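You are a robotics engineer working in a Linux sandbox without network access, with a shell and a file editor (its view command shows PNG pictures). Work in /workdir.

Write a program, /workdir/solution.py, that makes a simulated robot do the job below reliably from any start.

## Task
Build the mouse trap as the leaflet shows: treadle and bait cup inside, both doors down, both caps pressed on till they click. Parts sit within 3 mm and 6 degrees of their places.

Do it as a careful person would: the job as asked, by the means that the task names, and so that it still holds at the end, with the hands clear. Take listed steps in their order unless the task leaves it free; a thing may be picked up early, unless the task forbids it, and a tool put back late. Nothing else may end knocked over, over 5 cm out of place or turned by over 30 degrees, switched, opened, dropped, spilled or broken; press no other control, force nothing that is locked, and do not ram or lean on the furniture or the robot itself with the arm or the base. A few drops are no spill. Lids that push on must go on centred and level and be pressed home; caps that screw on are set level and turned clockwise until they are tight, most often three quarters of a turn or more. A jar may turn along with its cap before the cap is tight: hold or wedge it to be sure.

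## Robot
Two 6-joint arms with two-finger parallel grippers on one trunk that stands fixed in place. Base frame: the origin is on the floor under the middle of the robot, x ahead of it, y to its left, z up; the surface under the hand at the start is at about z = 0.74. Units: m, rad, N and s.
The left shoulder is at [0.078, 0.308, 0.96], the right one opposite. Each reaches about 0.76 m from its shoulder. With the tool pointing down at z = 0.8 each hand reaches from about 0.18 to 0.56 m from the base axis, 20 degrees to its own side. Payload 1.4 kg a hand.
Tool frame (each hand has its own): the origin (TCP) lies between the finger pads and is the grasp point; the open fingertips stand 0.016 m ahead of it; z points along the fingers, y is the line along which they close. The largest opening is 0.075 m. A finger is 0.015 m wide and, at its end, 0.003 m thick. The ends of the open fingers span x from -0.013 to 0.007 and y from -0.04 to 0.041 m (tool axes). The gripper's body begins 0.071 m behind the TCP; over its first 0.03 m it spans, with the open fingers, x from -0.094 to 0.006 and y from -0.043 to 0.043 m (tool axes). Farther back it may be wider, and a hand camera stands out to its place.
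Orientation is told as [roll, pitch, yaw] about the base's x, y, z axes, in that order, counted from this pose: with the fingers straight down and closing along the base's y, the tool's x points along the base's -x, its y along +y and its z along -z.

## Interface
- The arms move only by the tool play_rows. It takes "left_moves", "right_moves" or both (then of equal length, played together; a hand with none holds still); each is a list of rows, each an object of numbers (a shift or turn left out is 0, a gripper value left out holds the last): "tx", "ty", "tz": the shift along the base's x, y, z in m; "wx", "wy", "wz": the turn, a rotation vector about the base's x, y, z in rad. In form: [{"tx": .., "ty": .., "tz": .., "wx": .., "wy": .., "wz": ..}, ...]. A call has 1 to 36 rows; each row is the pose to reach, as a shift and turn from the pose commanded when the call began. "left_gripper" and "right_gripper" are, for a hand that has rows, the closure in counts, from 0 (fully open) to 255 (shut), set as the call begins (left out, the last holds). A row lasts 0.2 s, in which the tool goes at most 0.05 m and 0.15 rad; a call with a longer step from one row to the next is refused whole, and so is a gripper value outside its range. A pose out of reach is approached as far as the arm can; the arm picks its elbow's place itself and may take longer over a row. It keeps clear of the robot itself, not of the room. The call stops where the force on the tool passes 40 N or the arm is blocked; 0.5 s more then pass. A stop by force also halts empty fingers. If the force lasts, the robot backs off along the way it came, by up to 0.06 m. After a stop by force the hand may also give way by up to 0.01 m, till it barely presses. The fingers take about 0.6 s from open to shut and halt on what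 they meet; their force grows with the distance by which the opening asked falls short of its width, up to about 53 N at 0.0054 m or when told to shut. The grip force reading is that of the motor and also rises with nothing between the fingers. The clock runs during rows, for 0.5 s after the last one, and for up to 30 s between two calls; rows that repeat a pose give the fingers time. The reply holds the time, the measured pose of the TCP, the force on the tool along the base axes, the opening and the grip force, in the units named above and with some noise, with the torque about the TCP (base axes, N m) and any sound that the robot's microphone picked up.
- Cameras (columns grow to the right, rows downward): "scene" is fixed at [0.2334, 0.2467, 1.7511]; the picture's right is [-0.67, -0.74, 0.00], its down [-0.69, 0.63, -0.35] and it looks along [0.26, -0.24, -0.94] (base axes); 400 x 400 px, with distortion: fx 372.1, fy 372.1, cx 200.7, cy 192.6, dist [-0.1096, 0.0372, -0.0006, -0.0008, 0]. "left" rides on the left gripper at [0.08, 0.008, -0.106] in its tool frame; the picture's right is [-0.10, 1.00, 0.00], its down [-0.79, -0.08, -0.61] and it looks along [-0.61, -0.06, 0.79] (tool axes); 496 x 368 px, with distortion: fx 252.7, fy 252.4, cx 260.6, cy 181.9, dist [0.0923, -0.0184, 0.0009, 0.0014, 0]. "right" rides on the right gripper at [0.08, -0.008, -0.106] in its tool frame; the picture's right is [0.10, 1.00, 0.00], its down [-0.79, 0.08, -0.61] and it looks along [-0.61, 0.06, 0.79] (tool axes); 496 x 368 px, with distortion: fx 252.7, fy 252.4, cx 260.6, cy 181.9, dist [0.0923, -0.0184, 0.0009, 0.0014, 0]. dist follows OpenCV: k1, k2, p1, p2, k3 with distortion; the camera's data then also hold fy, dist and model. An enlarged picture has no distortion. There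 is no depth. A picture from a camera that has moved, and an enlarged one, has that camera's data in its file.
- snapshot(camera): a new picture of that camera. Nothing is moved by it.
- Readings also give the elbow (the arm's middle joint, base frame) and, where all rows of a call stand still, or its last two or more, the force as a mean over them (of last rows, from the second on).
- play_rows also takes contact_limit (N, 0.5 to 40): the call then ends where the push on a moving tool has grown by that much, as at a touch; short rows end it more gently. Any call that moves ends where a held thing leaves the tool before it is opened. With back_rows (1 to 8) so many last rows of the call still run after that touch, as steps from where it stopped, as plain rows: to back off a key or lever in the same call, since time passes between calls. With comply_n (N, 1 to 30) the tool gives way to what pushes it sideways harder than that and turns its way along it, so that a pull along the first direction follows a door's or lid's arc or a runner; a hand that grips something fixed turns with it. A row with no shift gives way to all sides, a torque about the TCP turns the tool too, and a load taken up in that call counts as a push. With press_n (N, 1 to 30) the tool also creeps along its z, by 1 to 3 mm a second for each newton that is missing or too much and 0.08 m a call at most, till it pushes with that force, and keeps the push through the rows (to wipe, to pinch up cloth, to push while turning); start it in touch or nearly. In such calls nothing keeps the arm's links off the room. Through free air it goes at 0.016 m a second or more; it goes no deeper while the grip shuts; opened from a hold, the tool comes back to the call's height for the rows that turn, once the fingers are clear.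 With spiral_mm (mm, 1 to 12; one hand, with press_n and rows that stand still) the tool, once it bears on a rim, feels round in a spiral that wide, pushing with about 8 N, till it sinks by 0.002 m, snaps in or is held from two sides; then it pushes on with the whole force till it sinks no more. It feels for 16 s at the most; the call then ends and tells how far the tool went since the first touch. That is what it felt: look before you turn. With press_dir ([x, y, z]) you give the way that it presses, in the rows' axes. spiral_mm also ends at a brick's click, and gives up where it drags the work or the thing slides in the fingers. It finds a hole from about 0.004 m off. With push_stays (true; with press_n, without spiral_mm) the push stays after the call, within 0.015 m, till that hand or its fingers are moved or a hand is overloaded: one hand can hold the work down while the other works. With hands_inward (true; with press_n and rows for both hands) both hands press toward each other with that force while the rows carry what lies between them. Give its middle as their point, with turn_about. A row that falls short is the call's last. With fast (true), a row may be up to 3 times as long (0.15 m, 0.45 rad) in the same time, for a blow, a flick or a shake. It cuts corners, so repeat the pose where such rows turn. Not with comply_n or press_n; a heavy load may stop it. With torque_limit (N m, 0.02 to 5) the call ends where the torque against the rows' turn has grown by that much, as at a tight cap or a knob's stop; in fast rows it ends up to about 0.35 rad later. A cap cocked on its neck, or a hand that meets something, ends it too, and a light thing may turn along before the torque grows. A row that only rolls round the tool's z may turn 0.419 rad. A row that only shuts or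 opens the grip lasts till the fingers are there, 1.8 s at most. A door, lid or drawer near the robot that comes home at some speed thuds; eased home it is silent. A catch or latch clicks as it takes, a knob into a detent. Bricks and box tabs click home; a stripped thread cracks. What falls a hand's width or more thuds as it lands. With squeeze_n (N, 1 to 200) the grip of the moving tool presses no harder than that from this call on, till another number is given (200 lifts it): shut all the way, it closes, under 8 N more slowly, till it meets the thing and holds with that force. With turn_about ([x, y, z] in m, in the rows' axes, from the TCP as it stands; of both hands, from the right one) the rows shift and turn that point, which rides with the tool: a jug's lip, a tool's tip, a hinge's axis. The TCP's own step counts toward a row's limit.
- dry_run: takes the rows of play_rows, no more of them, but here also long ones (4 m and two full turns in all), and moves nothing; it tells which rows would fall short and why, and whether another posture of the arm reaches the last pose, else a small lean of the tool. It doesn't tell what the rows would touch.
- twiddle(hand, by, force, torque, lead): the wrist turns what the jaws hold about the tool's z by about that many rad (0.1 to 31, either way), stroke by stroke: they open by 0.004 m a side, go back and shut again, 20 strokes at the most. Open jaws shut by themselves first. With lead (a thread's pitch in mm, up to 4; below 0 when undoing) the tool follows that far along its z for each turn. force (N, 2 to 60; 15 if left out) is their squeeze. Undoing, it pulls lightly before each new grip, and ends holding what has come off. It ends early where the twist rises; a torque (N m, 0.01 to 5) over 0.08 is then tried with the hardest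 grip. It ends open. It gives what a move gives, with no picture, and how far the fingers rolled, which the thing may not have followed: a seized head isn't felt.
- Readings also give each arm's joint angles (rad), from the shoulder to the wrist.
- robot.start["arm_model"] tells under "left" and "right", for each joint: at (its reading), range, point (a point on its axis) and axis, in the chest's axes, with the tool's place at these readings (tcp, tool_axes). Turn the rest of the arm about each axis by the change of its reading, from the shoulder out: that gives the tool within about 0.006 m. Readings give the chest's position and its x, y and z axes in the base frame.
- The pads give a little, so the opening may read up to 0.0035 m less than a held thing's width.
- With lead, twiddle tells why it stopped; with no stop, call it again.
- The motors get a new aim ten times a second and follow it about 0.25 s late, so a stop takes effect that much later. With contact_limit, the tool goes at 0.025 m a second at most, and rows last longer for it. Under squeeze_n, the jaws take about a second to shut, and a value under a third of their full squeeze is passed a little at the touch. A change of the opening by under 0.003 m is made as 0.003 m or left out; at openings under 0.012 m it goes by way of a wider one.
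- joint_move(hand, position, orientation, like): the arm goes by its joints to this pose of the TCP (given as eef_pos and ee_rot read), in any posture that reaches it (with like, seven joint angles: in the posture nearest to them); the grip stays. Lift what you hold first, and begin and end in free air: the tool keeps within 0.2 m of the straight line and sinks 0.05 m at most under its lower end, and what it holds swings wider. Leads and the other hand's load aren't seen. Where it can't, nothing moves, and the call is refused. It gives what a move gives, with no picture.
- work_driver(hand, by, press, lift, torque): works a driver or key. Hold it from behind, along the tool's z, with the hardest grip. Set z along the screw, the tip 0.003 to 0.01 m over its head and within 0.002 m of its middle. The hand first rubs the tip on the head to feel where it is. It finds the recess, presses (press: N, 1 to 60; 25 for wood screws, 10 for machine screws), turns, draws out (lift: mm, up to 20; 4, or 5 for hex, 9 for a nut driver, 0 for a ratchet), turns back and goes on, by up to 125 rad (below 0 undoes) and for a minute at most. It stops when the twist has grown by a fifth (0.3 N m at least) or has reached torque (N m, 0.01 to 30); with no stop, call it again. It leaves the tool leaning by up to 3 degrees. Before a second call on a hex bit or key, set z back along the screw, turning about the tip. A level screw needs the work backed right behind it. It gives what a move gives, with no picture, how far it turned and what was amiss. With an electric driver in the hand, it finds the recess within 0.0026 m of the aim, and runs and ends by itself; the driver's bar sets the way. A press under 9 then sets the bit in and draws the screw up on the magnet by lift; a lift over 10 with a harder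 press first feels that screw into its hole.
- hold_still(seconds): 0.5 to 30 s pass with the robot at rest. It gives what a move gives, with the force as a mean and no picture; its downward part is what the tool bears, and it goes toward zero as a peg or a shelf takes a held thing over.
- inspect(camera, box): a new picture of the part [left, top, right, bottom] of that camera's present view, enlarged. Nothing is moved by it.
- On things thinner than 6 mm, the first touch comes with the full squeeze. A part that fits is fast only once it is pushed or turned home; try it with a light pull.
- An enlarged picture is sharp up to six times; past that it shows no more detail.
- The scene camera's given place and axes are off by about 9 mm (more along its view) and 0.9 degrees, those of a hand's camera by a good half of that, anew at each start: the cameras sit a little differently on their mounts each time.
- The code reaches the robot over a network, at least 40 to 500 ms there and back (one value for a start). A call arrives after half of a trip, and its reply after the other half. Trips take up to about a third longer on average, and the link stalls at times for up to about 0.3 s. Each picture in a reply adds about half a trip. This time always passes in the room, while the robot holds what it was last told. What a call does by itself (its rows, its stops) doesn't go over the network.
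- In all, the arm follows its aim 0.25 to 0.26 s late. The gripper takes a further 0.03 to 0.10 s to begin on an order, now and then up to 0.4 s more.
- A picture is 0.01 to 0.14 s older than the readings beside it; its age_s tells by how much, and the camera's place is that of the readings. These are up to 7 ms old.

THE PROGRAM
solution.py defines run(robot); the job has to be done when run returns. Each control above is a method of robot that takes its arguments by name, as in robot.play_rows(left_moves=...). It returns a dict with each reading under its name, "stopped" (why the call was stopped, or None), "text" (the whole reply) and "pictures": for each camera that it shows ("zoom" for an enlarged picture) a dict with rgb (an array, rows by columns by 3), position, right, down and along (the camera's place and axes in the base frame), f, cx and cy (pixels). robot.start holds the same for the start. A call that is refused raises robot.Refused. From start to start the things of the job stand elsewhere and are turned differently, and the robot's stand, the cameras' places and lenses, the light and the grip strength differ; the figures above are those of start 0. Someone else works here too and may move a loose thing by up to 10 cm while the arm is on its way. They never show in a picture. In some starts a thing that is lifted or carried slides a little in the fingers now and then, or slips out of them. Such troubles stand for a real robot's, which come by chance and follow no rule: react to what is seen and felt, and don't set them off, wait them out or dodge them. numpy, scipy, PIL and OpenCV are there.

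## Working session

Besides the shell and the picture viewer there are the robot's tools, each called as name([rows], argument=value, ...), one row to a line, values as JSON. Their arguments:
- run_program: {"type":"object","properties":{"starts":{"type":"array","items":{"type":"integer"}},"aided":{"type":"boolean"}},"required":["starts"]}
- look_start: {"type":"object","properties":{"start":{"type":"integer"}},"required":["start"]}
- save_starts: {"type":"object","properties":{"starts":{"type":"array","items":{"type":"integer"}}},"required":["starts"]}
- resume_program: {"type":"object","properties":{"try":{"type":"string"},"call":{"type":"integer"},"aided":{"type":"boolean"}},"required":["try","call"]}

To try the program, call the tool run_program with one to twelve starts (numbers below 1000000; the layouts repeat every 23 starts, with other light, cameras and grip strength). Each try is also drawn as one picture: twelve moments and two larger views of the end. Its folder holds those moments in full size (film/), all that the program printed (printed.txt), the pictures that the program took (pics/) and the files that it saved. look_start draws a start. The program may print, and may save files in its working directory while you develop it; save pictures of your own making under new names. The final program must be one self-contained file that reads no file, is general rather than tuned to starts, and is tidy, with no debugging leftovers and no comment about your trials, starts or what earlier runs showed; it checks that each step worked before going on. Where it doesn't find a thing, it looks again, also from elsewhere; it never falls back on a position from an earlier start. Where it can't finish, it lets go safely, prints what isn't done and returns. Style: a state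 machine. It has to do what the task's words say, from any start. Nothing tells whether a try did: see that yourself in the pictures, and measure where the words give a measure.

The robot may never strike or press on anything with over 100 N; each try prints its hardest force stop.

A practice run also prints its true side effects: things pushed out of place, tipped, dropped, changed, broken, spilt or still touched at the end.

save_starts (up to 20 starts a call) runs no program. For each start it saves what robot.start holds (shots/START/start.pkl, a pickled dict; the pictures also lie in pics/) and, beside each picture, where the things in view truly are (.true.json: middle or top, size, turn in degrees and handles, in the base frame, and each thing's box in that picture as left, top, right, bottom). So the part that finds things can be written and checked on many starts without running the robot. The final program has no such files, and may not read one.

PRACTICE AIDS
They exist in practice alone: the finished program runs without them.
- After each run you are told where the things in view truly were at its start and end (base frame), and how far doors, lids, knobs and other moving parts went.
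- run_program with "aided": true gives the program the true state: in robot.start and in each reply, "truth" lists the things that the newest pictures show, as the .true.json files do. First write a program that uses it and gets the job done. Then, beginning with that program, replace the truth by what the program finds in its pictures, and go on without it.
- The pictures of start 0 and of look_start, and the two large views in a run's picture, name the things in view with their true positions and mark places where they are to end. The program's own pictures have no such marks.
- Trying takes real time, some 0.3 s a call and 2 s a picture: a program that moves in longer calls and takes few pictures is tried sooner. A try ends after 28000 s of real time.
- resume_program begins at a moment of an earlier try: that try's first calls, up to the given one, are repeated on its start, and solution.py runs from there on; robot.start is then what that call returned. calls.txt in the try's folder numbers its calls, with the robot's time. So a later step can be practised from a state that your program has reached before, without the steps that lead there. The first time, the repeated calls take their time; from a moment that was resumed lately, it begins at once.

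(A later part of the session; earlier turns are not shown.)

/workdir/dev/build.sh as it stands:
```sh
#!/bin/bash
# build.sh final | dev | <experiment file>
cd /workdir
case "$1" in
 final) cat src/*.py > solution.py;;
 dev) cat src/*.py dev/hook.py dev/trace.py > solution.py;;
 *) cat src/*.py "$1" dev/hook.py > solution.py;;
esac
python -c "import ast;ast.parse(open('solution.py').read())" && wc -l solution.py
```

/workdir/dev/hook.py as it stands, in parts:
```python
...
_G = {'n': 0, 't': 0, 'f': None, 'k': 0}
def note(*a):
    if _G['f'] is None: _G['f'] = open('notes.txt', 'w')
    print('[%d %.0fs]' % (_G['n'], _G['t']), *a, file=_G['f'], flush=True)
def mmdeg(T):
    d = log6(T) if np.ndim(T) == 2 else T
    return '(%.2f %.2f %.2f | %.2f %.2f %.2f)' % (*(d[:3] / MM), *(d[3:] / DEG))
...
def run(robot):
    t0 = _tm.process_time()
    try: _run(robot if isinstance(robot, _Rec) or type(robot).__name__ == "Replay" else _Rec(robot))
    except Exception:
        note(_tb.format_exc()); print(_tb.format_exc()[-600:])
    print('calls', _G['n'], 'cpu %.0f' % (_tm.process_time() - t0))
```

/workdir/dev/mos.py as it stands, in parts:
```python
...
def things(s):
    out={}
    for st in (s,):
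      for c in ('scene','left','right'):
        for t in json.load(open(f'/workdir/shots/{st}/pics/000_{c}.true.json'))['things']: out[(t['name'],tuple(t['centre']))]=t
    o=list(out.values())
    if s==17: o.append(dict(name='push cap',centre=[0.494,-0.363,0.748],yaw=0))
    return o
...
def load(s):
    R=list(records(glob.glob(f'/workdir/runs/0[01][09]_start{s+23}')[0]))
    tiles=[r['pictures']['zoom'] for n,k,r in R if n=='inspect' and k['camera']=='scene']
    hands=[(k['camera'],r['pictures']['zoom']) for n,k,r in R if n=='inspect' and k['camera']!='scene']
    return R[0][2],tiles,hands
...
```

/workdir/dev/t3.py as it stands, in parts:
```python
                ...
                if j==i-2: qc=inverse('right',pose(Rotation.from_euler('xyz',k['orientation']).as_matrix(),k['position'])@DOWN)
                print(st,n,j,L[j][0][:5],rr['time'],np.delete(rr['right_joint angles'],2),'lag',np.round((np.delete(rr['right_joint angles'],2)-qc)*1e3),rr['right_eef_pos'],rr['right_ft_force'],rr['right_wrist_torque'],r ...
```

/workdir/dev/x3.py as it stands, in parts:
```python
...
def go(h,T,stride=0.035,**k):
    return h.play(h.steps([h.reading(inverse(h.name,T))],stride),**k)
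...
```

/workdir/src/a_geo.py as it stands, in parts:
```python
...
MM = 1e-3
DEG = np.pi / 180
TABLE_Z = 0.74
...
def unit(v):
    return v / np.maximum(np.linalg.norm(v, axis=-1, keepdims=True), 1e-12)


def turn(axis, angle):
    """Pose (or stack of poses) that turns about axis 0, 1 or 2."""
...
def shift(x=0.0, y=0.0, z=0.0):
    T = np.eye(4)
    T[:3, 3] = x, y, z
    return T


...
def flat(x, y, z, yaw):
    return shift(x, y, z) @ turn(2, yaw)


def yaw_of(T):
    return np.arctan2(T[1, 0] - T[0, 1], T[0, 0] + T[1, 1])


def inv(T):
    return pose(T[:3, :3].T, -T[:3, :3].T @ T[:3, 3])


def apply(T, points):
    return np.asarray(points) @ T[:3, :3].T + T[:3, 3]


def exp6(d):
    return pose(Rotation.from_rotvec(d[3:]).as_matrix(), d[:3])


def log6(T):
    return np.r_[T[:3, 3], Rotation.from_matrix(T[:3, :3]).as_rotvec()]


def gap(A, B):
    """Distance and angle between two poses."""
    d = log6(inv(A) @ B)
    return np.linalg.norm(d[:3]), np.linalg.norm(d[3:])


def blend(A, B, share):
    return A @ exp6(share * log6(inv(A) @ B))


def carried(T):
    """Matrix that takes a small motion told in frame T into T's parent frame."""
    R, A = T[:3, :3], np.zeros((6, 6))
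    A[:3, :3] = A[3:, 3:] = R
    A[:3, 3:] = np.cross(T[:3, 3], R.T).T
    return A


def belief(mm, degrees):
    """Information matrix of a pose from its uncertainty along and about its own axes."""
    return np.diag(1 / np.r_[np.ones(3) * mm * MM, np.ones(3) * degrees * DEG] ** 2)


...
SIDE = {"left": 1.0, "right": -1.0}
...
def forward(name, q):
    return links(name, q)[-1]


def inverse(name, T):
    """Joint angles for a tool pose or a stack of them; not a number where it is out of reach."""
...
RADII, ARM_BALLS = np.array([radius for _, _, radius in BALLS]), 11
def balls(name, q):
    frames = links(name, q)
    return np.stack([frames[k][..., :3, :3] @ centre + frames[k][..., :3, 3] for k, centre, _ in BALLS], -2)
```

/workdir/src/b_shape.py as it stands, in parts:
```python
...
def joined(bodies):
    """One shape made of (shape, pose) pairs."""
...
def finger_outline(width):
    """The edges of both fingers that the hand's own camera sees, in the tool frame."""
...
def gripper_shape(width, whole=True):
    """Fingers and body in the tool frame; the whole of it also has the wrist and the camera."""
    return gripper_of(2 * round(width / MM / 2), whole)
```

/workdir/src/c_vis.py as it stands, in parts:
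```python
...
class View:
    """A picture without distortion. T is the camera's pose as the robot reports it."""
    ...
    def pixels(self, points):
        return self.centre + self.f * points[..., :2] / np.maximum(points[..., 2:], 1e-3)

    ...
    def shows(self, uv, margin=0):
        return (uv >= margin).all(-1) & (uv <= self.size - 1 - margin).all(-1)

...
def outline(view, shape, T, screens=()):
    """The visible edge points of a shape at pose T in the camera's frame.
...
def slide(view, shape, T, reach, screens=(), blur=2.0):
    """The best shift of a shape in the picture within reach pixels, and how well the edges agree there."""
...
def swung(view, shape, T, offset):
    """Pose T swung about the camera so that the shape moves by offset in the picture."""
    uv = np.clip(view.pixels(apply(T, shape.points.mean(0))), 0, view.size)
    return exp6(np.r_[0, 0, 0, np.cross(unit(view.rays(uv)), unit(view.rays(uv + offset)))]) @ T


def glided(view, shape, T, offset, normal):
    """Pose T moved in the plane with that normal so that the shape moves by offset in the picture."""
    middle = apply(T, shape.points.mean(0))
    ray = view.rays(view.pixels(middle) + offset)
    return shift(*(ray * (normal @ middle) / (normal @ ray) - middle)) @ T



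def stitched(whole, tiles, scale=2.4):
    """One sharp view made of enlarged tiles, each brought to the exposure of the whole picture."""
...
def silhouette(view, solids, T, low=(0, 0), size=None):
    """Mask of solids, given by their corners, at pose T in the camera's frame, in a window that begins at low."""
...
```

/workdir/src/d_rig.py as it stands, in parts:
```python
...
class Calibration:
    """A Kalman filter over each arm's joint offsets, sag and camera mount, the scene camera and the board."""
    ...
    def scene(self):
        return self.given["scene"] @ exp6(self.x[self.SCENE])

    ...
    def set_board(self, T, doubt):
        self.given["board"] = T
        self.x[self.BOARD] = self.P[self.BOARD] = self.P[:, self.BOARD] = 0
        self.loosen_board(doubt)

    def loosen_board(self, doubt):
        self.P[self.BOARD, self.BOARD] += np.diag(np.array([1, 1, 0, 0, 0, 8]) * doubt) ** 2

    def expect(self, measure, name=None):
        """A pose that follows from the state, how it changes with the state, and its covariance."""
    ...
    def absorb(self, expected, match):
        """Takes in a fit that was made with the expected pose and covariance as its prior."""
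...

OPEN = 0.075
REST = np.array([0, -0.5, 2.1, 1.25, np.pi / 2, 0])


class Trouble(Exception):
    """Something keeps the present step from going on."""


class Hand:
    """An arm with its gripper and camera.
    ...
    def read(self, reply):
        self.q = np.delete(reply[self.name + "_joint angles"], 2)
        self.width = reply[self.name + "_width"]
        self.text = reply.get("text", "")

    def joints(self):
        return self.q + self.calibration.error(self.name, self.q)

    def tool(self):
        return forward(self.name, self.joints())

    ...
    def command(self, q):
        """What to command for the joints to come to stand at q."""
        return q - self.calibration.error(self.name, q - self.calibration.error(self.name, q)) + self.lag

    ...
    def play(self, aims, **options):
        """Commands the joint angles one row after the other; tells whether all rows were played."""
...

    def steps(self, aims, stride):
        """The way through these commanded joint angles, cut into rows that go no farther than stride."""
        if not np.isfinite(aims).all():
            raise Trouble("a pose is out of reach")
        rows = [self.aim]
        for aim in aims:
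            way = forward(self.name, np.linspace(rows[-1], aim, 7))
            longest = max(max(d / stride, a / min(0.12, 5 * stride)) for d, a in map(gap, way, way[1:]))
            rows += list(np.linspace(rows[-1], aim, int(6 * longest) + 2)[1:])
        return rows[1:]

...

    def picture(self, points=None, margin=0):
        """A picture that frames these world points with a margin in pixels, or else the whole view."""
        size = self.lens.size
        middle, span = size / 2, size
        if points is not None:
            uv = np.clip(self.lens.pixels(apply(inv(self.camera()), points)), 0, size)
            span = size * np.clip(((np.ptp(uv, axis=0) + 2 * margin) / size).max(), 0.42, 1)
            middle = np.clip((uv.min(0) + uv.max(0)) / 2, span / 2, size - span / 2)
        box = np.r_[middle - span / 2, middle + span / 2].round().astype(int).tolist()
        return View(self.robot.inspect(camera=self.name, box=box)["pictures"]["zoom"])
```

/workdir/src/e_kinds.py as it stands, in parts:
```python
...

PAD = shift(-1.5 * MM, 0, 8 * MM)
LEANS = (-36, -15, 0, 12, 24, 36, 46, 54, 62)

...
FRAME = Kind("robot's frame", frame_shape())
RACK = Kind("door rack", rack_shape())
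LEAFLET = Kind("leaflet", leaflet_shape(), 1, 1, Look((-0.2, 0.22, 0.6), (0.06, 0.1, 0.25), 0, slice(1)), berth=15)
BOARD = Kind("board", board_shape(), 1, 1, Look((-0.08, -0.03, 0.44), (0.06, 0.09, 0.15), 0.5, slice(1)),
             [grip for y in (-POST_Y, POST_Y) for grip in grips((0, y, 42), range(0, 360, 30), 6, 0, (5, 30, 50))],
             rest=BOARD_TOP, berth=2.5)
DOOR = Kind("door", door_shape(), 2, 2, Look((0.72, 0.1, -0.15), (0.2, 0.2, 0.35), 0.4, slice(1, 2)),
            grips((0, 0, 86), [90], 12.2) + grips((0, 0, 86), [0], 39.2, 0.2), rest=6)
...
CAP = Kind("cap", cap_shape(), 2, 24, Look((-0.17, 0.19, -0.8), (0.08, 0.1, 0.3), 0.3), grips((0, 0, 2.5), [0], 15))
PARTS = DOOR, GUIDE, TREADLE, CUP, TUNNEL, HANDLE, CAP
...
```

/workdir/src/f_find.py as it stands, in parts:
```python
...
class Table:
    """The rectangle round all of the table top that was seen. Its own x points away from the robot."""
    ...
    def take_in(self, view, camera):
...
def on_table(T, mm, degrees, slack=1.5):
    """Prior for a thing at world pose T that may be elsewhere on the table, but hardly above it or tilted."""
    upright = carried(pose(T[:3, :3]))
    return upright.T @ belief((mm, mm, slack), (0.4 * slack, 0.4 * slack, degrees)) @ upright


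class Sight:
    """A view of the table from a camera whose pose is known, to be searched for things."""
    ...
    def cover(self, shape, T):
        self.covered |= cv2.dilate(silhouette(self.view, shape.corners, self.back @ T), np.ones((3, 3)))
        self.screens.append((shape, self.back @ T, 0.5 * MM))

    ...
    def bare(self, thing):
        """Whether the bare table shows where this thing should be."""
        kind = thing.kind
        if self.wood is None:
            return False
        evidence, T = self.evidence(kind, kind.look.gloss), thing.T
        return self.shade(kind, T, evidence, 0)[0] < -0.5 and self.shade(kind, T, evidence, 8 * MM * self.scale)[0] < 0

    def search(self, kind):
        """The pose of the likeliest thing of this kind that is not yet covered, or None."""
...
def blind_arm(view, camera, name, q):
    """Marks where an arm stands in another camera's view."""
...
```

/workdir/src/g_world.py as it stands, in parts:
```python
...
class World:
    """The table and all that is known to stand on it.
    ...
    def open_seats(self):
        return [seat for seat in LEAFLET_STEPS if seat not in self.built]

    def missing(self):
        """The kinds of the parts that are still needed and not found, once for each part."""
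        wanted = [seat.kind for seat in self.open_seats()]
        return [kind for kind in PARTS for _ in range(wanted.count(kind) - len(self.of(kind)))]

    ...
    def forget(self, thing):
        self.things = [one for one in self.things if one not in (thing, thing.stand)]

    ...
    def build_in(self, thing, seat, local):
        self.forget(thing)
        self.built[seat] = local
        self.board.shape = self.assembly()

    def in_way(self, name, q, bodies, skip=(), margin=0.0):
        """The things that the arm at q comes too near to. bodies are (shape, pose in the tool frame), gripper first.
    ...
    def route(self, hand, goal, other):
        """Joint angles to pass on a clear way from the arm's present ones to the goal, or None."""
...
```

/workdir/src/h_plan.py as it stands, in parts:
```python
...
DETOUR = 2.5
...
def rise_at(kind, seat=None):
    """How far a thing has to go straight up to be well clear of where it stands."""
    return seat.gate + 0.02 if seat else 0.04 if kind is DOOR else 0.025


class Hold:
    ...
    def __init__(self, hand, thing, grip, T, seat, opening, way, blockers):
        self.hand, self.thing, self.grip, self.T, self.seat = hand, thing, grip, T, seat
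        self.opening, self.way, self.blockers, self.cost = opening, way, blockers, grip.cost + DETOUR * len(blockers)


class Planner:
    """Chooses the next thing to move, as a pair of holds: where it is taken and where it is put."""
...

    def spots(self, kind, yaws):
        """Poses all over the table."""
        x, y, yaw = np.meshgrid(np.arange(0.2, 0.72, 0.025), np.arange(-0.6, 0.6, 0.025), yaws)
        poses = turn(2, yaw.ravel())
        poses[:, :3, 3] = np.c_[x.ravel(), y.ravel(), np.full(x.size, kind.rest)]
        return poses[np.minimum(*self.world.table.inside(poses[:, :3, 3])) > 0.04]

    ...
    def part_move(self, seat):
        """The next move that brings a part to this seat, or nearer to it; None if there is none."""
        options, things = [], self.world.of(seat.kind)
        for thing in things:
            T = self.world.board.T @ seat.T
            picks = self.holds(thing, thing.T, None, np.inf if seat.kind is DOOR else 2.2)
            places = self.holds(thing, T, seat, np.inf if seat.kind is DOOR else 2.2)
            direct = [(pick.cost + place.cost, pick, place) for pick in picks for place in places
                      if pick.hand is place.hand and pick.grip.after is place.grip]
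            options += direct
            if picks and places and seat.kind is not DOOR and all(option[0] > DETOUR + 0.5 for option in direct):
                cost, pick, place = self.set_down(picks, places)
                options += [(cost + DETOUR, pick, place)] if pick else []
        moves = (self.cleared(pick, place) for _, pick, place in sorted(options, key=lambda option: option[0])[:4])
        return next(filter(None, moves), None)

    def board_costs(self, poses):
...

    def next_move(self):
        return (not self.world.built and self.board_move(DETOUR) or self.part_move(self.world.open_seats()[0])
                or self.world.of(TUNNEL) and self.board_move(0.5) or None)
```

```bash
cd /workdir && cat > src/i_eyes.py <<'E'


# ---------------------------------------------------------------- looking

GOOD_FIT = 0.45
FINE, COARSE = (5, 3.5, 2.5, 1.5, 1), (12, 10, 8, 6, 4, 2.5, 1.5, 1)
HALF_TURN = turn(2, np.pi)


def levelled(kind, T):
    return flat(*T[:2, 3], kind.rest, yaw_of(T))


def best_of(matches):
    return max(matches, key=lambda match: match.quality * min(1, match.count / 12))


def track(views, shape, T, prior, screens, reach, widths=FINE):
    """The better of the fits from the expected pose and from the likeliest place within reach of it."""
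    view = views[0]
    offset, _ = slide(view, shape, T, min(reach * view.f / max(apply(T, shape.middle)[2], 0.1), 150), screens,
                      2.0 if widths is FINE else 3.0)
    starts = [T] + [swung(view, shape, T, offset)] * bool(np.linalg.norm(offset) > 2)
    return best_of([fit(views, shape, start, prior, screens, widths, T) for start in starts])


class Eyes:
    """Keeps the world and the calibration in step with what the cameras show."""

    def __init__(self, robot, world, hands, calibration):
        self.robot, self.world, self.hands, self.calibration = robot, world, hands, calibration

    def scene_view(self):
        whole = self.robot.snapshot(camera="scene")["pictures"]["scene"]
        size = np.tile(whole["rgb"].shape[1::-1], 2)
        boxes = [(size * [x, y, x + 6, y + 6] // 16).tolist() for y in (0, 5, 10) for x in (0, 5, 10)]
        view = stitched(whole, [self.robot.inspect(camera="scene", box=box)["pictures"]["zoom"] for box in boxes])
        camera = self.calibration.scene()
        self.world.table.take_in(View(whole), camera)
        view.blind |= silhouette(view, FRAME.shape.corners[:1], inv(camera))
        for hand in self.hands:
            blind_arm(view, camera, hand.name, hand.joints())
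        return view, camera

    def hand_view(self, hand):
        view = hand.picture()
        fingers = silhouette(view, gripper_shape(hand.width, False).corners, inv(hand.mount()))
        view.blind |= cv2.dilate(fingers, np.ones((11, 11)))
        return view, hand.camera()

    def screens(self, hand, *skip):
        """All that may hide something from the hand's camera."""
        back = inv(hand.camera())
        if hand.load:
            hand.load.T = hand.tool() @ hand.hold
        return [(gripper_shape(hand.width, False), inv(hand.mount()), MM)] + [
            (thing.shape, back @ thing.T, 0.5 * MM) for thing in self.world.things[1:] if thing not in skip]

    def find_bench(self, view, camera):
        """Finds the leaflet and the board in a view of the scene camera."""
        world, calibration = self.world, self.calibration
        sight = Sight(view, camera, world.table)
        leaflet = sight.search(LEAFLET)
        if leaflet is not None:
            world.things = [thing for thing in world.things if thing.kind is not LEAFLET]
            world.add(LEAFLET, leaflet)
            sight.cover(LEAFLET.shape, leaflet)
        board = None if world.board else sight.search(BOARD)
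        if board is not None:
            calibration.set_board(levelled(BOARD, board), 0.05)
            expected = calibration.expect(lambda: inv(calibration.scene()) @ calibration.board())
            calibration.absorb(expected, fit([view], BOARD.shape, expected[0], np.linalg.inv(expected[2])))
            world.board = world.add(BOARD, calibration.board())

    def audit(self, view, camera, things):
        """Forgets those of the things in whose place the bare table shows."""
        sight = Sight(view, camera, self.world.table, self.world.of(LEAFLET, BOARD))
        for thing in things:
            if sight.bare(thing):
                self.world.forget(thing)

    def take_stock(self, view, camera):
        """Searches a view for the parts that are missing."""
        world = self.world
        sight = Sight(view, camera, world.table, world.of(LEAFLET, BOARD, *PARTS) + world.ghosts)
        for kind in PARTS:
            while kind in world.missing() and (T := sight.search(kind)) is not None:
                sight.cover(kind.shape, world.add(kind, levelled(kind, T)).T)
            for rack in world.of(RACK) if kind is DOOR else ():
                sight.cover(rack.shape, rack.T)

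    def measure_fingers(self, hand, reach):
        """Learns from the fingers in the picture how the camera sits on the hand."""
        shape = finger_outline(hand.width)
        view = hand.picture(apply(hand.tool(), shape.points), 30)
        expected = T, _, S = self.calibration.expect(lambda: inv(hand.mount()))
        start = glided(view, shape, T, slide(view, shape, T, reach)[0], Z)
        match = fit([view], shape, start, np.linalg.inv(S), (), (8, 5, 3, 2, 1.2, 1) if reach > 5 else (3, 2, 1.2, 1), T)
        if match.quality > 0.3:
            self.calibration.absorb(expected, match)

    def expect_board(self, hand):
        return self.calibration.expect(lambda: inv(hand.camera()) @ self.calibration.board(), hand.name)

    def measure_board(self, hand, views, reach=0.01, learn=True):
        """The board's pose as the hand sees it, or None. Without learn the arm may be bent by a push."""
        board, screens = self.world.board, self.screens(hand, self.world.board)
        expected = T, _, S = self.expect_board(hand)
        slack = carried(inv(T) @ inv(hand.mount()))
        slack = 0 if learn else slack @ np.linalg.inv(belief(3, 0.7)) @ slack.T
        match = track(views, board.shape, T, np.linalg.inv(S + slack), screens, reach, FINE if reach < 0.02 else COARSE)
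        if match.quality < GOOD_FIT or match.count < 30:
            return None
        seen = hand.camera() @ match.T
        if learn:
            surprise = log6(inv(T) @ match.T)
            if surprise @ np.linalg.solve(S, surprise) > 30:
                self.calibration.loosen_board(np.linalg.norm(surprise[:3]) + MM)
                expected = self.expect_board(hand)
                match = fit(views, board.shape, match.T, np.linalg.inv(expected[2]), screens, mean=T)
            self.calibration.absorb(expected, match)
            board.T = self.calibration.board()
            seen = hand.camera() @ match.T
        return seen

    def measure_loose(self, hand, thing):
        """The pose of a thing on the table as the hand sees it from near by, or None."""
        view = hand.picture(apply(thing.T, thing.shape.hull), 25)
        if thing is self.world.board:
            return self.measure_board(hand, [view])
        camera, screens = hand.camera(), self.screens(hand, thing)
        prior = on_table(thing.T, 4, 0.5 if thing.kind.round else 4)
        match = track([view], thing.shape, inv(camera) @ thing.T, prior, screens, 6 * MM)
        if thing.kind.folds == 1:
            other = track([view], thing.shape, match.T @ HALF_TURN, prior, screens, 3 * MM)
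            match = other if other.quality > match.quality + 0.02 else match
        if match.quality < GOOD_FIT:
            return None
        self.world.move(thing, levelled(thing.kind, camera @ match.T))
        return camera @ match.T

    def find_again(self, hand, thing):
        """Looks for a part in and round the place where it was last seen; tells whether it is found."""
        world, kind = self.world, thing.kind
        view, camera = self.hand_view(hand)
        screens, back = self.screens(hand, thing, thing.stand), inv(camera)
        known = [one for one in world.of(LEAFLET, BOARD, *PARTS) if one is not thing]
        places = [thing.T, Sight(view, camera, world.table, known).search(kind)]
        matches = [track([view], thing.shape, back @ T, on_table(T, 5, 0.5 if kind.round else 5), screens, 8 * MM)
                   for T in places if T is not None]
        matches[0].quality += 0.05
        match = best_of(matches)
        self.audit(view, camera, [one for one in self.near(thing.T) if one is not thing])
        if match.quality < GOOD_FIT:
            return False
        T = levelled(kind, camera @ match.T)
        world.move(thing, min(T @ kind.turns, key=lambda like: gap(like, thing.T)[1]))
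        return self.measure_loose(hand, thing) is not None or gap(thing.T, places[0])[0] > 0.02

    def near(self, T):
        return [one for one in self.world.of(*PARTS) if np.linalg.norm(one.T[:2, 3] - T[:2, 3]) < 0.16]

    def measure_held(self, hand):
        """Measures how the thing sits in the fingers; returns the picture."""
        thing, mount = hand.load, hand.mount()
        view = hand.picture(apply(hand.tool() @ hand.hold, thing.shape.hull), 40)
        screens, (mean, prior) = self.screens(hand, thing), hand.held
        match = fit([view], thing.shape, inv(mount) @ hand.hold, prior, screens, FINE, inv(mount) @ mean)
        if match.quality < max(GOOD_FIT, thing.quality - 0.12):
            wide = in_fingers(hand.hold, 6, 12)
            slips = [PAD @ exp6([x * MM, 0, z * MM, 0, angle * DEG, 0]) @ inv(PAD) @ hand.hold
                     for x, z in ((0, 0), (0, 4), (0, 8), (4, 2), (-4, 2)) for angle in (0, -7, 7, -16, 16)]
            other = best_of([fit([view], thing.shape, inv(mount) @ T, wide, screens, (8, 5, 3, 1.5, 1)) for T in slips])
            if other.quality > max(GOOD_FIT, match.quality + 0.08):
                match, hand.held = other, (mount @ other.T, in_fingers(mount @ other.T, 2, 4))
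        thing.quality = match.quality
        if match.quality > 0.3:
            hand.hold = mount @ match.T
        return view

    def measure_built(self, hand, kind, local, rest):
        """The pose on the board of a part that should be at local, or None; rest is the board without it."""
        board = self.world.board
        views = [hand.picture(apply(board.T @ local, kind.shape.hull), 40), hand.picture()]
        board.shape = joined([(rest, np.eye(4)), (kind.shape, local)])
        seen = self.measure_board(hand, views)
        board.shape = rest
        if seen is None:
            return None
        T = inv(hand.camera()) @ seen
        prior = belief((2, 2, 1.5), (2, 2, 0.5 if kind.round else 3))
        match = track(views[:1], kind.shape, T @ local, prior, self.screens(hand, board) + [(rest, T, 0)], 5 * MM)
        return inv(T) @ match.T if match.quality > GOOD_FIT else None
E
cat > src/j_job.py <<'E'


# ---------------------------------------------------------------- the state machine

MOST_TROUBLES = 14
HEADINGS = {"left": (0, 0.5, 1.0, -0.7), "right": (0, 0.5, -0.7)}


def resting(heading):
    return np.r_[heading, REST[1:]]


def offset(shape, A, B):
    """How far the lower corners of a shape lie apart at two poses: sideways at most, and in height on average."""
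    foot = shape.hull[shape.hull[:, 2] < shape.low[2] + 3 * MM]
    if np.ptp(foot, axis=0).max() < 0.03:
        foot = foot.mean(0, keepdims=True)
    d = apply(A, foot) - apply(B, foot)
    return np.linalg.norm(d[:, :2], axis=1).max(), d[:, 2].mean()


class Job:
    """Each state is a method that returns the next state. A state that cannot go on raises Trouble."""

    def __init__(self, robot):
        self.robot, self.world = robot, World()
        self.calibration = Calibration(View(robot.start["pictures"]["scene"]).T)
        self.hands = [Hand(robot, name, self.calibration) for name in SIDE]
        self.eyes = Eyes(robot, self.world, self.hands, self.calibration)
        self.planner = Planner(self.world, self.hands)
        self.pick = self.place = self.goal = None
        self.troubles = self.jams = 0

    def run(self):
        state = self.locate
        while state:
            try:
                state = state()
            except (Trouble, self.robot.Refused) as trouble:
                print(f"{state.__name__}: {trouble}")
                self.troubles += 1
                state = self.recover if self.troubles <= MOST_TROUBLES else self.give_up

    # ------------------------------------------------------------ moves that several states share

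    def other(self, hand):
        return self.hands[hand is self.hands[0]]

    def travel(self, hand, goal):
        way = self.world.route(hand, goal, self.other(hand))
        if way is None:
            raise Trouble("there is no clear way")
        hand.travel(way, 0.025 if hand.load else 0.04)

    def park(self, hand, heading=-0.7):
        if np.abs(hand.joints() - resting(heading)).max() < 0.12:
            return
        if self.world.board:
            self.travel(hand, resting(heading))
        else:
            hand.travel([resting(heading)], 0.04)

    def scene_views(self):
        """Views of the scene camera, the arms standing each time where they hide least of what is not yet seen."""
        eye = self.calibration.scene()[:3, 3]
        x, y = np.mgrid[0.2:0.72:0.03, -0.5:0.55:0.03].reshape(2, -1)
        rays = unit(np.c_[x, y, np.full(len(x), TABLE_Z)] - eye)
        for _ in range(3):
            unseen = np.zeros(len(rays), bool)
            for hand in self.hands:
                centres = balls(hand.name, np.array([resting(heading) for heading in HEADINGS[hand.name]]))
                hidden = (np.linalg.norm(np.cross(centres[:, :, None] - eye, rays), axis=-1) < RADII[:, None] + 0.03).any(1)
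                best = np.argmin(hidden.sum(1))
                self.park(hand, HEADINGS[hand.name][best])
                unseen |= hidden[best]
            yield self.eyes.scene_view()
            rays = rays[unseen]

    def hand_views(self):
        """Views of the hands' cameras over all of the table."""
        for hand in self.hands:
            self.park(self.other(hand))
            for x, y in (0.35, 0.12), (0.6, 0.12), (0.55, 0.4), (0.28, 0.45):
                patch = np.array([(x + dx, y * SIDE[hand.name] + dy, TABLE_Z) for dx in (-0.1, 0.1) for dy in (-0.15, 0.15)])
                for q in self.planner.viewpoints(hand, patch, 1, self.other(hand)):
                    self.travel(hand, q)
                    yield self.eyes.hand_view(hand)

    def sight_goal(self, learn=True):
        """Measures the held thing and the board, and from them where the thing has to go."""
        hand = self.place.hand
        seen = self.eyes.measure_board(hand, [hand.picture(), self.eyes.measure_held(hand)], learn=learn)
        if seen is None:
            raise Trouble("the board is not seen")
        self.goal = seen @ self.place.local

    def off_goal(self):
        hand = self.place.hand
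        return offset(hand.load.shape, hand.tool() @ hand.hold, self.goal)

    # ------------------------------------------------------------ getting to know the table

    def locate(self):
        for view, camera in self.scene_views():
            self.eyes.find_bench(view, camera)
            if self.world.board and self.world.of(LEAFLET):
                return self.calibrate
        raise Trouble("the board or the leaflet is not found")

    def calibrate(self):
        board = self.world.board
        for hand in self.hands:
            self.park(self.other(hand))
            for k, width in enumerate((OPEN, 0.05, 0.025)):
                hand.grip(width)
                self.eyes.measure_fingers(hand, 3 if k else 50)
            good = 0
            for q in self.planner.viewpoints(hand, apply(board.T, board.shape.corners[0]), 9, self.other(hand)):
                self.travel(hand, q)
                view = hand.picture(apply(board.T, board.shape.hull), 20 if good > 1 else 60)
                good += self.eyes.measure_board(hand, [view], 0.1) is not None
                if good == 5:
                    break
            if good < 3:
                raise Trouble("the hand's camera does not find the board")
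        self.world.table = Table()
        views = self.scene_views()
        view, camera = next(views)
        self.eyes.find_bench(view, camera)
        self.eyes.take_stock(view, camera)
        return self.survey

    def survey(self):
        for views in self.scene_views(), self.hand_views():
            while self.world.missing() and (lookout := next(views, None)):
                self.eyes.take_stock(*lookout)
        if self.world.missing():
            self.world.ghosts = []
            raise Trouble("not found: " + ", ".join(kind.name for kind in self.world.missing()))
        return self.plan

    # ------------------------------------------------------------ moving one thing

    def plan(self):
        if not self.world.open_seats():
            return self.review
        if self.world.missing():
            return self.survey
        move = self.planner.next_move()
        if not move:
            raise Trouble(f"no way to fetch the {self.world.open_seats()[0].kind.name}")
        self.pick, self.place = move
        return self.approach

    def approach(self):
        pick, hand, thing = self.pick, self.pick.hand, self.pick.thing
        self.world.move(thing, pick.T)
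        self.park(self.other(hand))
        hand.grip(pick.opening)
        self.travel(hand, pick.way[-1])
        if thing is self.world.board:
            if self.eyes.measure_board(hand, [hand.picture()], 0.1) is None:
                raise Trouble("the board is not seen")
        elif not self.eyes.find_again(hand, thing):
            self.world.forget(thing)
            raise Trouble(f"the {thing.kind.name} is not where it was")
        distance, angle = gap(thing.T, pick.T)
        if distance > 8 * MM or angle > 10 * DEG or self.world.missing():
            return self.plan
        return self.grasp

    def grasp(self):
        pick, hand, thing = self.pick, self.pick.hand, self.pick.thing
        above, seen, via = shift(z=pick.rise), thing.T, pick.upper[::-1]
        for _ in range(4):
            hand.settle(above @ seen @ pick.grip.G, via)
            seen, via = self.eyes.measure_loose(hand, thing), []
            if seen is None:
                raise Trouble(f"the {thing.kind.name} is not seen")
            if gap(thing.T, pick.T)[1] > 20 * DEG:
                return self.withdraw
            if gap(hand.tool(), above @ seen @ pick.grip.G)[0] < 1.5 * MM:
                break
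        goal = seen @ pick.grip.G
        if not hand.lower(goal, 12):
            raise Trouble(f"the fingers do not get down to the {thing.kind.name}")
        hand.grip(0, thing.kind.squeeze)
        if not -4.5 * MM < hand.width - pick.grip.width < 2.5 * MM:
            raise Trouble(f"the fingers do not hold the {thing.kind.name} as they should")
        slip = log6(inv(hand.tool() @ PAD) @ goal @ PAD) * [1, 0, 1, 0, 1, 0]
        hand.take(thing, PAD @ exp6(slip) @ inv(PAD) @ inv(pick.grip.after.G))
        return self.lift

    def withdraw(self):
        self.pick.hand.travel(self.pick.upper, 0.02)
        return self.plan

    def lift(self):
        pick, hand = self.pick, self.pick.hand
        hand.travel(hand.line(shift(z=pick.rise) @ hand.tool()), 0.006, pick.upper)
        self.eyes.measure_held(hand)
        return self.carry

    def carry(self):
        place, hand = self.place, self.place.hand
        self.travel(hand, place.way[-1])
        self.jams = 0
        if not place.seat:
            return self.set_down
        if self.eyes.measure_board(hand, [hand.picture()], 0.1) is None:
            raise Trouble("the board is not seen")
        self.eyes.measure_held(hand)
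        self.goal = self.world.board.T @ place.local
        hand.settle(shift(z=place.rise - 0.005) @ self.goal @ inv(hand.hold), place.upper[::-1])
        self.sight_goal()
        return self.line_up

    def set_down(self):
        place, hand = self.place, self.place.hand
        self.eyes.measure_held(hand)
        hand.settle(shift(z=place.rise) @ place.T @ inv(hand.hold), place.upper[::-1])
        self.eyes.measure_held(hand)
        hand.lower(shift(z=-2 * MM) @ place.T @ inv(hand.hold), 6)
        return self.release

    def line_up(self):
        place, hand = self.place, self.place.hand
        for attempt in range(6):
            hand.settle(shift(z=place.seat.gate) @ self.goal @ inv(hand.hold))
            self.sight_goal()
            if self.off_goal()[0] < (0.5 + 0.1 * attempt) * MM:
                break
        return self.insert

    def insert(self):
        place, hand = self.place, self.place.hand
        hand.follow(hand.line(shift(z=-2 * MM) @ self.goal @ inv(hand.hold)), 0.005, contact_limit=10)
        self.sight_goal(learn=False)
        if place.seat.kind is CAP:
            return self.press
        for _ in range(2):
            height = self.off_goal()[1]
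            if height < 1.5 * MM:
                return self.release
            hand.push(min(height, 4 * MM) + MM, 10)
            self.sight_goal(learn=False)
        if self.off_goal()[1] < 2 * MM:
            return self.release
        self.jams += 1
        if self.jams > 4:
            raise Trouble(f"the {place.seat.kind.name} does not go into its place")
        hand.travel(hand.line(shift(z=place.seat.gate + 4 * MM - self.off_goal()[1]) @ hand.tool()), 0.006)
        self.calibration.loosen_board(MM)
        self.sight_goal()
        return self.line_up

    def press(self):
        hand = self.place.hand
        for _ in range(8):
            hand.push(5 * MM, 30)
            self.sight_goal(learn=False)
            if "click" in hand.text:
                break
        return self.release

    def release(self):
        place, hand, thing = self.place, self.place.hand, self.place.thing
        hand.relax()
        thing.T = levelled(thing.kind, hand.tool() @ hand.hold)
        hand.load = None
        hand.grip(place.opening)
        hand.travel(hand.line(shift(z=0.03) @ hand.tool()), 0.006)
        if place.seat:
            return self.check
        hand.travel(place.upper, 0.02)
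        if thing is self.world.board:
            self.planner.board_moves += 1
            self.calibration.set_board(thing.T, 4 * MM)
            self.eyes.measure_board(hand, [hand.picture()], 0.03)
        else:
            self.eyes.find_again(hand, thing)
        return self.plan

    def check(self):
        place, hand, thing, world = self.place, self.place.hand, self.place.thing, self.world
        world.forget(thing)
        self.calibration.loosen_board(0.3 * MM)
        local = self.eyes.measure_built(hand, thing.kind, place.local, world.board.shape)
        hand.travel(hand.line(shift(z=max(place.rise - 0.03, 0)) @ hand.tool()), 0.01, place.upper)
        if local is None:
            raise Trouble(f"the {thing.kind.name} is not seen in its place")
        distance, angle = gap(local, place.local)
        if distance > 2.5 * MM or angle > 5 * DEG:
            raise Trouble(f"the {thing.kind.name} does not sit in its place")
        world.build_in(thing, place.seat, place.local)
        return self.plan

    # ------------------------------------------------------------ ending

    def review(self):
        for hand in self.hands:
            self.park(hand)
        print("The trap is built.")

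    def recover(self):
        return self.give_up

    def give_up(self):
        print("Not built in:", ", ".join(seat.kind.name for seat in self.world.open_seats()))


def run(robot):
    Job(robot).run()
E
python - <<'E'
def sub(f,a,b,n=1):
    s=open(f).read()
    assert s.count(a)>=1,(f,a)
    open(f,'w').write(s.replace(a,b) if n==0 else s.replace(a,b,n))
f='src/d_rig.py'
s=open(f).read()
a=s.index('    def steps(self');b=s.index('    def picture(self')
s=s[:a]+'''    def steps(self, aims, stride, start=None):
        """The way through these commanded joint angles, cut into rows that go no farther than stride."""
        if not np.isfinite(aims).all():
            raise Trouble("a pose is out of reach")
        rows = [self.aim if start is None else start]
        for aim in aims:
            way = forward(self.name, np.linspace(rows[-1], aim, 7))
            longest = max(max(d / stride, a / min(0.12, 5 * stride)) for d, a in map(gap, way, way[1:]))
            rows += list(np.linspace(rows[-1], aim, int(6 * longest) + 2)[1:])
        return rows[1:]

    def follow(self, way, stride, onward=(), **options):
        """Goes along a way of joint angles at that stride, then briskly along the onward ones."""
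        rows = self.steps([self.command(q) for q in way], stride)
        return self.play(rows + self.steps([self.command(q) for q in onward], 0.02, rows[-1]), **options)

    def travel(self, way, stride, onward=()):
        if not self.follow(way, stride, onward):
            raise Trouble("the arm was stopped")

    def line(self, T):
        """Joint angles along the straight way from the present tool pose to T."""
        start = self.tool()
        shares = np.linspace(0, 1, int(gap(start, T)[0] / (10 * MM)) + 2)[1:]
        return [inverse(self.name, blend(start, T, share)) for share in shares]

    def settle(self, T, via=()):
        """Comes to T from a little above, each joint always from the same side, so that friction acts alike."""
        q = inverse(self.name, T)
        up = 3 * (q - inverse(self.name, shift(z=-5 * MM) @ T))
        back, aim = np.where(np.abs(up) > 0.016, up, np.where(up < -0.003, -0.016, 0.016)), self.command(q)
        rows = self.steps([self.command(one) for one in via] + [aim + back], 0.015)
        if not self.play(rows + [aim + back * k / 3 for k in (3, 2, 1, 0)]):
            raise Trouble("the arm was stopped")
        self.lag = self.aim - self.q

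    def lower(self, T, limit):
        """Goes straight to T, but not against more than limit newtons; tells whether it got down there."""
        free = self.follow(self.line(T), 0.005, contact_limit=limit)
        height = self.tool()[2, 3] - T[2, 3]
        if free and height > 1.2 * MM:
            self.push(min(height, 4 * MM), limit)
        return self.tool()[2, 3] - T[2, 3] < 3 * MM

    def push(self, depth, limit):
        """Commands the tool that much farther down."""
        lower = inverse(self.name, shift(z=-depth) @ forward(self.name, self.aim))
        return self.play(self.steps([lower], 0.002), contact_limit=limit)

    def relax(self):
        """Takes back the part of the command that only presses on something."""
        self.play(self.steps([self.q + self.lag / 2], 0.003))

    def grip(self, width, squeeze=200):
        counts = round(255 * (1 - np.clip(width, 0, OPEN) / OPEN))
        self.play([self.aim] * 7, squeeze_n=squeeze, **{self.name + "_gripper": counts})

    def take(self, thing, hold):
        self.load, self.hold, self.held = thing, hold, (hold, in_fingers(hold, 1.2, 2.5))
        thing.stand, thing.quality = None, 0.0

'''+s[b:]
s=s.replace('''class Trouble(''','''def in_fingers(hold, mm, degrees):
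    """Prior for a held thing: the pads fix it, but for a shift in their plane and a turn in it."""
    to_pad = carried(inv(PAD) @ hold)
    return to_pad.T @ belief((mm, 0.3, mm), (1.5, degrees, 1.5)) @ to_pad


class Trouble(''').replace("OPEN = 0.075\n","OPEN = 0.075\nPAD = shift(-1.5 * MM, 0, 8 * MM)\n")
open(f,'w').write(s)
sub('src/e_kinds.py',"PAD = shift(-1.5 * MM, 0, 8 * MM)\n","")
f='src/h_plan.py'
sub(f,'''        self.opening, self.way, self.blockers, self.cost = opening, way, blockers, grip.cost + DETOUR * len(blockers)
''','''        self.opening, self.way, self.blockers, self.cost = opening, way, blockers, grip.cost + DETOUR * len(blockers)
        self.rise, self.upper, self.local = rise_at(thing.kind, seat), way[-4:], None
''')
sub(f,'''        return next(filter(None, moves), None)
''','''        move = next(filter(None, moves), None)
        if move:
            move[1].local = inv(self.world.board.T) @ move[1].T
        return move
''')
sub(f,'''    def spots(self, kind, yaws):''','''    def viewpoints(self, hand, points, count, other):
        """Postures in which the hand's camera sees the points above the fingers, near by and unlike each other."""
        q = np.random.default_rng(0).uniform((-0.8, -0.6, 0.9, -0.3, 1.0, -1.6), (1.5, 1.2, 2.6, 1.4, 2.15, 1.6), (40000, 6))
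        tools = forward(hand.name, q)
        cameras = tools @ hand.mount()
        C = (points - cameras[:, None, :3, 3]) @ cameras[:, :3, :3]
        uv = hand.lens.pixels(C)
        good = (hand.lens.shows(uv, 25).all(1) & (uv[..., 1].mean(1) < hand.lens.centre[1] - 25)
                & (tools[:, 2, 3] > SAFE_Z + 0.08) & (tools[:, 2, 2] < -0.6))
        q, distance, novelty = q[good], np.linalg.norm(C[good].mean(1), axis=1), np.full(good.sum(), 1.5)
        while count and np.isfinite(novelty).any():
            k = np.argmax(novelty - 3 * distance)
            novelty[k] = -np.inf
            if (not self.world.in_way(hand.name, q[k], [(gripper_shape(OPEN), np.eye(4))], margin=0.05)
                    and self.world.route(hand, q[k], other) is not None):
                yield q[k]
                count, novelty = count - 1, np.minimum(novelty, np.linalg.norm((q - q[k]) * [1.5, 1, 1, 1, 1.5, 0.6], axis=1))

    def spots(self, kind, yaws):''')
E
cat > dev/trace.py <<'E'

# ---- tracing
import functools as _ft
_G['shots'] = []; _G['truth'] = {}
def _draw(view, shape, T, screens, T0=None):
    im = np.ascontiguousarray(np.clip(view.rgb[:, :, ::-1] * 1.4, 0, 255).astype(np.uint8))
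    i, X_, uv, n, _ = outline(view, shape, T, screens)
    for p, m in zip(uv, n):
        t = np.array([-m[1], m[0]]) * 0.7
        cv2.line(im, tuple(np.rint((p - t) * 16).astype(int).tolist()), tuple(np.rint((p + t) * 16).astype(int).tolist()), (255, 0, 255), 1, cv2.LINE_AA, 4)
    return np.ascontiguousarray(im[::-1, ::-1])
_fit = fit
def fit(views, shape, T, prior, screens=(), widths=(4, 2.5, 1.5, 1), mean=None):
    m = _fit(views, shape, T, prior, screens, widths, mean)
    m.dbg = (views, shape, screens, T if mean is None else mean); _G['last'] = m
    return m
_best = best_of
def best_of(ms):
    m = _best(ms); _G['last'] = m; _G['all'] = ms
    return m
def _shot(tag):
    m = _G.get('last')
    if m is None: return ''
    views, shape, screens, mean = m.dbg
    _os.makedirs('ov', exist_ok=True); _G['k'] += 1
    im = _draw(views[0], shape, m.T, screens)
    cv2.putText(im, '%d c%d %s q%.2f' % (_G['k'], _G['n'], tag, m.quality), (4, 16), 0, 0.5, (0, 255, 255), 1, cv2.LINE_AA)
    cv2.imwrite('ov/%03d.jpg' % _G['k'], im, [cv2.IMWRITE_JPEG_QUALITY, 88])
    sd = np.sqrt(np.diag(np.linalg.inv(m.information)))
    return '#%d q%.2f n%d d%s sd(%.1f %.1f %.1f|%.1f %.1f %.1f)' % (_G['k'], m.quality, m.count, mmdeg(inv(mean) @ m.T), *(sd[:3] / MM), *(sd[3:] / DEG))
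def _wrap(cls, name, after):
    f = getattr(cls, name)
    @_ft.wraps(f)
    def g(self, *a, **k):
        r = f(self, *a, **k); after(self, r, *a, **k); return r
    setattr(cls, name, g)
def _truth(job_robot, kind, T):
    c = [t for t in (job_robot.truth or []) if t['name'].split()[-1] == kind.name]
    if not c: return ''
    p = apply(T, kind.shape.middle)
    t = min(c, key=lambda t: np.hypot(*(p[:2] - t['centre'][:2]))); f = 360 / kind.folds
    return ' truth%s yaw%.0f' % (np.round((p - t['centre']) / MM, 1), (yaw_of(T) / DEG - t['yaw'] + f / 2) % f - f / 2)
_wrap(Eyes, 'measure_fingers', lambda s, r, h, reach: note(' fingers', _shot('fingers')))
_wrap(Eyes, 'measure_board', lambda s, r, h, *a, **k: note(' board', _shot('board'), 'FAIL' if r is None else _truth(s.robot, BOARD, r)))
_wrap(Eyes, 'measure_loose', lambda s, r, h, th: th.kind is BOARD or note(' loose', _shot('loose'), 'FAIL' if r is None else _truth(s.robot, th.kind, r)))
_wrap(Eyes, 'measure_held', lambda s, r, h: note(' held', _shot('held'), 'w%.1f' % (h.width / MM), _truth(s.robot, h.load.kind, h.tool() @ h.hold)))
_wrap(Eyes, 'measure_built', lambda s, r, h, kind, local, rest: note(' built', _shot('built'), 'FAIL' if r is None else mmdeg(inv(local) @ r)))
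_wrap(Eyes, 'take_stock', lambda s, r, *a: note(' stock', [t.kind.name + _truth(s.robot, t.kind, t.T) for t in s.world.of(*PARTS)], 'missing', [k.name for k in s.world.missing()]))
_wrap(World, 'forget', lambda s, r, th: note(' forget', th.kind.name))
_wrap(Hand, 'settle', lambda s, r, T, via=(): note(' settle', mmdeg(np.r_[s.tool()[:3, 3] - T[:3, 3], log6(inv(T) @ s.tool())[3:]]), 'lag', np.round(s.lag * 1e3)))
_wrap(Hand, 'lower', lambda s, r, T, limit: note(' lower', r, mmdeg(np.r_[s.tool()[:3, 3] - T[:3, 3], log6(inv(T) @ s.tool())[3:]])))
_wrap(Hand, 'grip', lambda s, r, w, *a: note(' grip %.1f -> %.1f' % (w / MM, s.width / MM)))
_rd = Hand.read
def _read(s, reply):
    _rd(s, reply); s.force = reply.get(s.name + '_ft_force')
Hand.read = _read
_wrap(Job, 'sight_goal', lambda s, r, **k: note('  off', mmdeg(inv(s.goal) @ s.place.hand.tool() @ s.place.hand.hold), 'side %.2f up %.2f' % tuple(np.array(s.off_goal()) / MM), 'F', s.place.hand.force))
def _mv(s, r):
    if r: note('MOVE', r[0].thing.kind.name, r[0].hand.name, 'lean %.0f' % (np.arccos(-r[0].grip.G[2, 2]) / DEG), 'w%.0f' % (r[0].grip.width / MM), 'cost %.1f %.1f' % (r[0].cost, r[1].cost), r[0].T[:2, 3], '->', 'seat' if r[1].seat else r[1].T[:2, 3])
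_wrap(Planner, 'next_move', _mv)
def _state(name):
    f = getattr(Job, name)
    @_ft.wraps(f)
    def g(self):
        note(name.upper(), 'cpu %.0f' % _tm.process_time())
        try: return f(self)
        except Trouble as t: note('TROUBLE', t); raise
    setattr(Job, name, g)
import re as _re, inspect as _ins
for _n, _f in list(vars(Job).items()):
    if callable(_f) and _f.__code__.co_argcount == 1 and not hasattr(_f, '__wrapped__') and _n not in ('run', 'off_goal') and not _ins.isgeneratorfunction(_f): _state(_n)
E
dev/build.sh dev
```

```text
2171 solution.py
```

run_program(starts=[33,23], aided=true)

```text
start 33: the program ran to its end; ended at 79 s after 45 calls; force stops 0; side effects: none; picture: runs/011_start33/film.png
truly, at the start (base frame, m): trap board middle [0.422, -0.182, 0.784], turned 20.0 degrees; trap treadle middle [0.295, -0.086, 0.754], turned 25.0 degrees; bait cup middle [0.491, -0.011, 0.752], turned -111.0 degrees; mesh tunnel middle [0.603, -0.071, 0.77], turned -6.0 degrees; carrying handle middle [0.426, -0.362, 0.759], turned 139.0 degrees; door guide middle [0.653, 0.074, 0.779], turned -149.0 degrees; drop door middle [0.254, -0.397, 0.797], turned -135.0 degrees; door guide middle [0.536, 0.071, 0.779], turned -117.0 degrees; drop door middle [0.214, -0.436, 0.797], turned -135.0 degrees; push cap middle [0.175, -0.27, 0.748], turned -105.0 degrees; push cap middle [0.254, -0.14, 0.748], turned -11.0 degrees; mouse trap leaflet middle [0.632, -0.344, 0.873], turned -135.0 degrees
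truly, at the end (base frame, m): trap board middle [0.422, -0.182, 0.784], turned 20.0 degrees; trap treadle middle [0.295, -0.086, 0.754], turned 25.0 degrees; bait cup middle [0.491, -0.011, 0.752], turned -111.0 degrees; mesh tunnel middle [0.603, -0.071, 0.77], turned -6.0 degrees; carrying handle middle [0.426, -0.362, 0.759], turned 139.0 degrees; door guide middle [0.653, 0.074, 0.779], turned -149.0 degrees; drop door middle [0.254, -0.397, 0.797], turned -135.0 degrees; door guide middle [0.536, 0.071, 0.779], turned -117.0 degrees; drop door middle [0.214, -0.436, 0.797], turned -135.0 degrees; push cap middle [0.175, -0.27, 0.748], turned -105.0 degrees; push cap middle [0.254, -0.14, 0.748], turned -11.0 degrees; mouse trap leaflet middle [0.632, -0.344, 0.873], turned -135.0 degrees
    and arms_apart(name, q, other.name, other.joints()) and not self.in_way(name, q, bodies, skip, margin))
                                                                ~~~~~~~~~~~^^^^^^^^^^^^^^^^^^^^^^^^^^^^^^^
  File "solution.py", line 1270, in in_way
    or self.table.inside(corners)[1].min() < 0.02 or (self.table.inside(centres)[1] < radii).any()):
       ~~~~~~~~~~~~~~~~~^^^^^^^^^
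  File "solution.py", line 1064, in inside
    u, v = np.moveaxis(points[..., :2] @ self.T[:2, :2], -1, 0)
                                         ^^^^^^
AttributeError: 'Table' object has no attribute 'T'

calls 45 cpu 9

start 23: the program ran to its end; ended at 52 s after 35 calls; force stops 0; side effects: none; picture: runs/011_start23/film.png
truly, at the start (base frame, m): trap board middle [0.526, 0.098, 0.784], turned -89.0 degrees; trap treadle middle [0.38, 0.027, 0.754], turned 2.0 degrees; bait cup middle [0.473, -0.074, 0.752], turned -75.0 degrees; mesh tunnel middle [0.565, 0.332, 0.77], turned -70.0 degrees; carrying handle middle [0.429, -0.288, 0.759], turned -121.0 degrees; door guide middle [0.406, 0.372, 0.779], turned -74.0 degrees; drop door middle [0.56, -0.201, 0.797], turned -90.0 degrees; door guide middle [0.43, 0.273, 0.779], turned -104.0 degrees; drop door middle [0.56, -0.257, 0.797], turned -90.0 degrees; push cap middle [0.522, -0.134, 0.748], turned 14.0 degrees; push cap middle [0.564, -0.081, 0.748], turned 81.0 degrees
truly, at the end (base frame, m): trap board middle [0.526, 0.098, 0.784], turned -89.0 degrees; trap treadle middle [0.38, 0.027, 0.754], turned 2.0 degrees; bait cup middle [0.473, -0.074, 0.752], turned -75.0 degrees; mesh tunnel middle [0.565, 0.332, 0.77], turned -70.0 degrees; carrying handle middle [0.429, -0.288, 0.759], turned -121.0 degrees; door guide middle [0.406, 0.372, 0.779], turned -74.0 degrees; drop door middle [0.56, -0.201, 0.797], turned -90.0 degrees; door guide middle [0.43, 0.273, 0.779], turned -104.0 degrees; drop door middle [0.56, -0.257, 0.797], turned -90.0 degrees
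calibrate: the hand's camera does not find the board
Not built in: treadle, cup, guide, guide, tunnel, door, door, handle, cap, cap
calls 35 cpu 10
```

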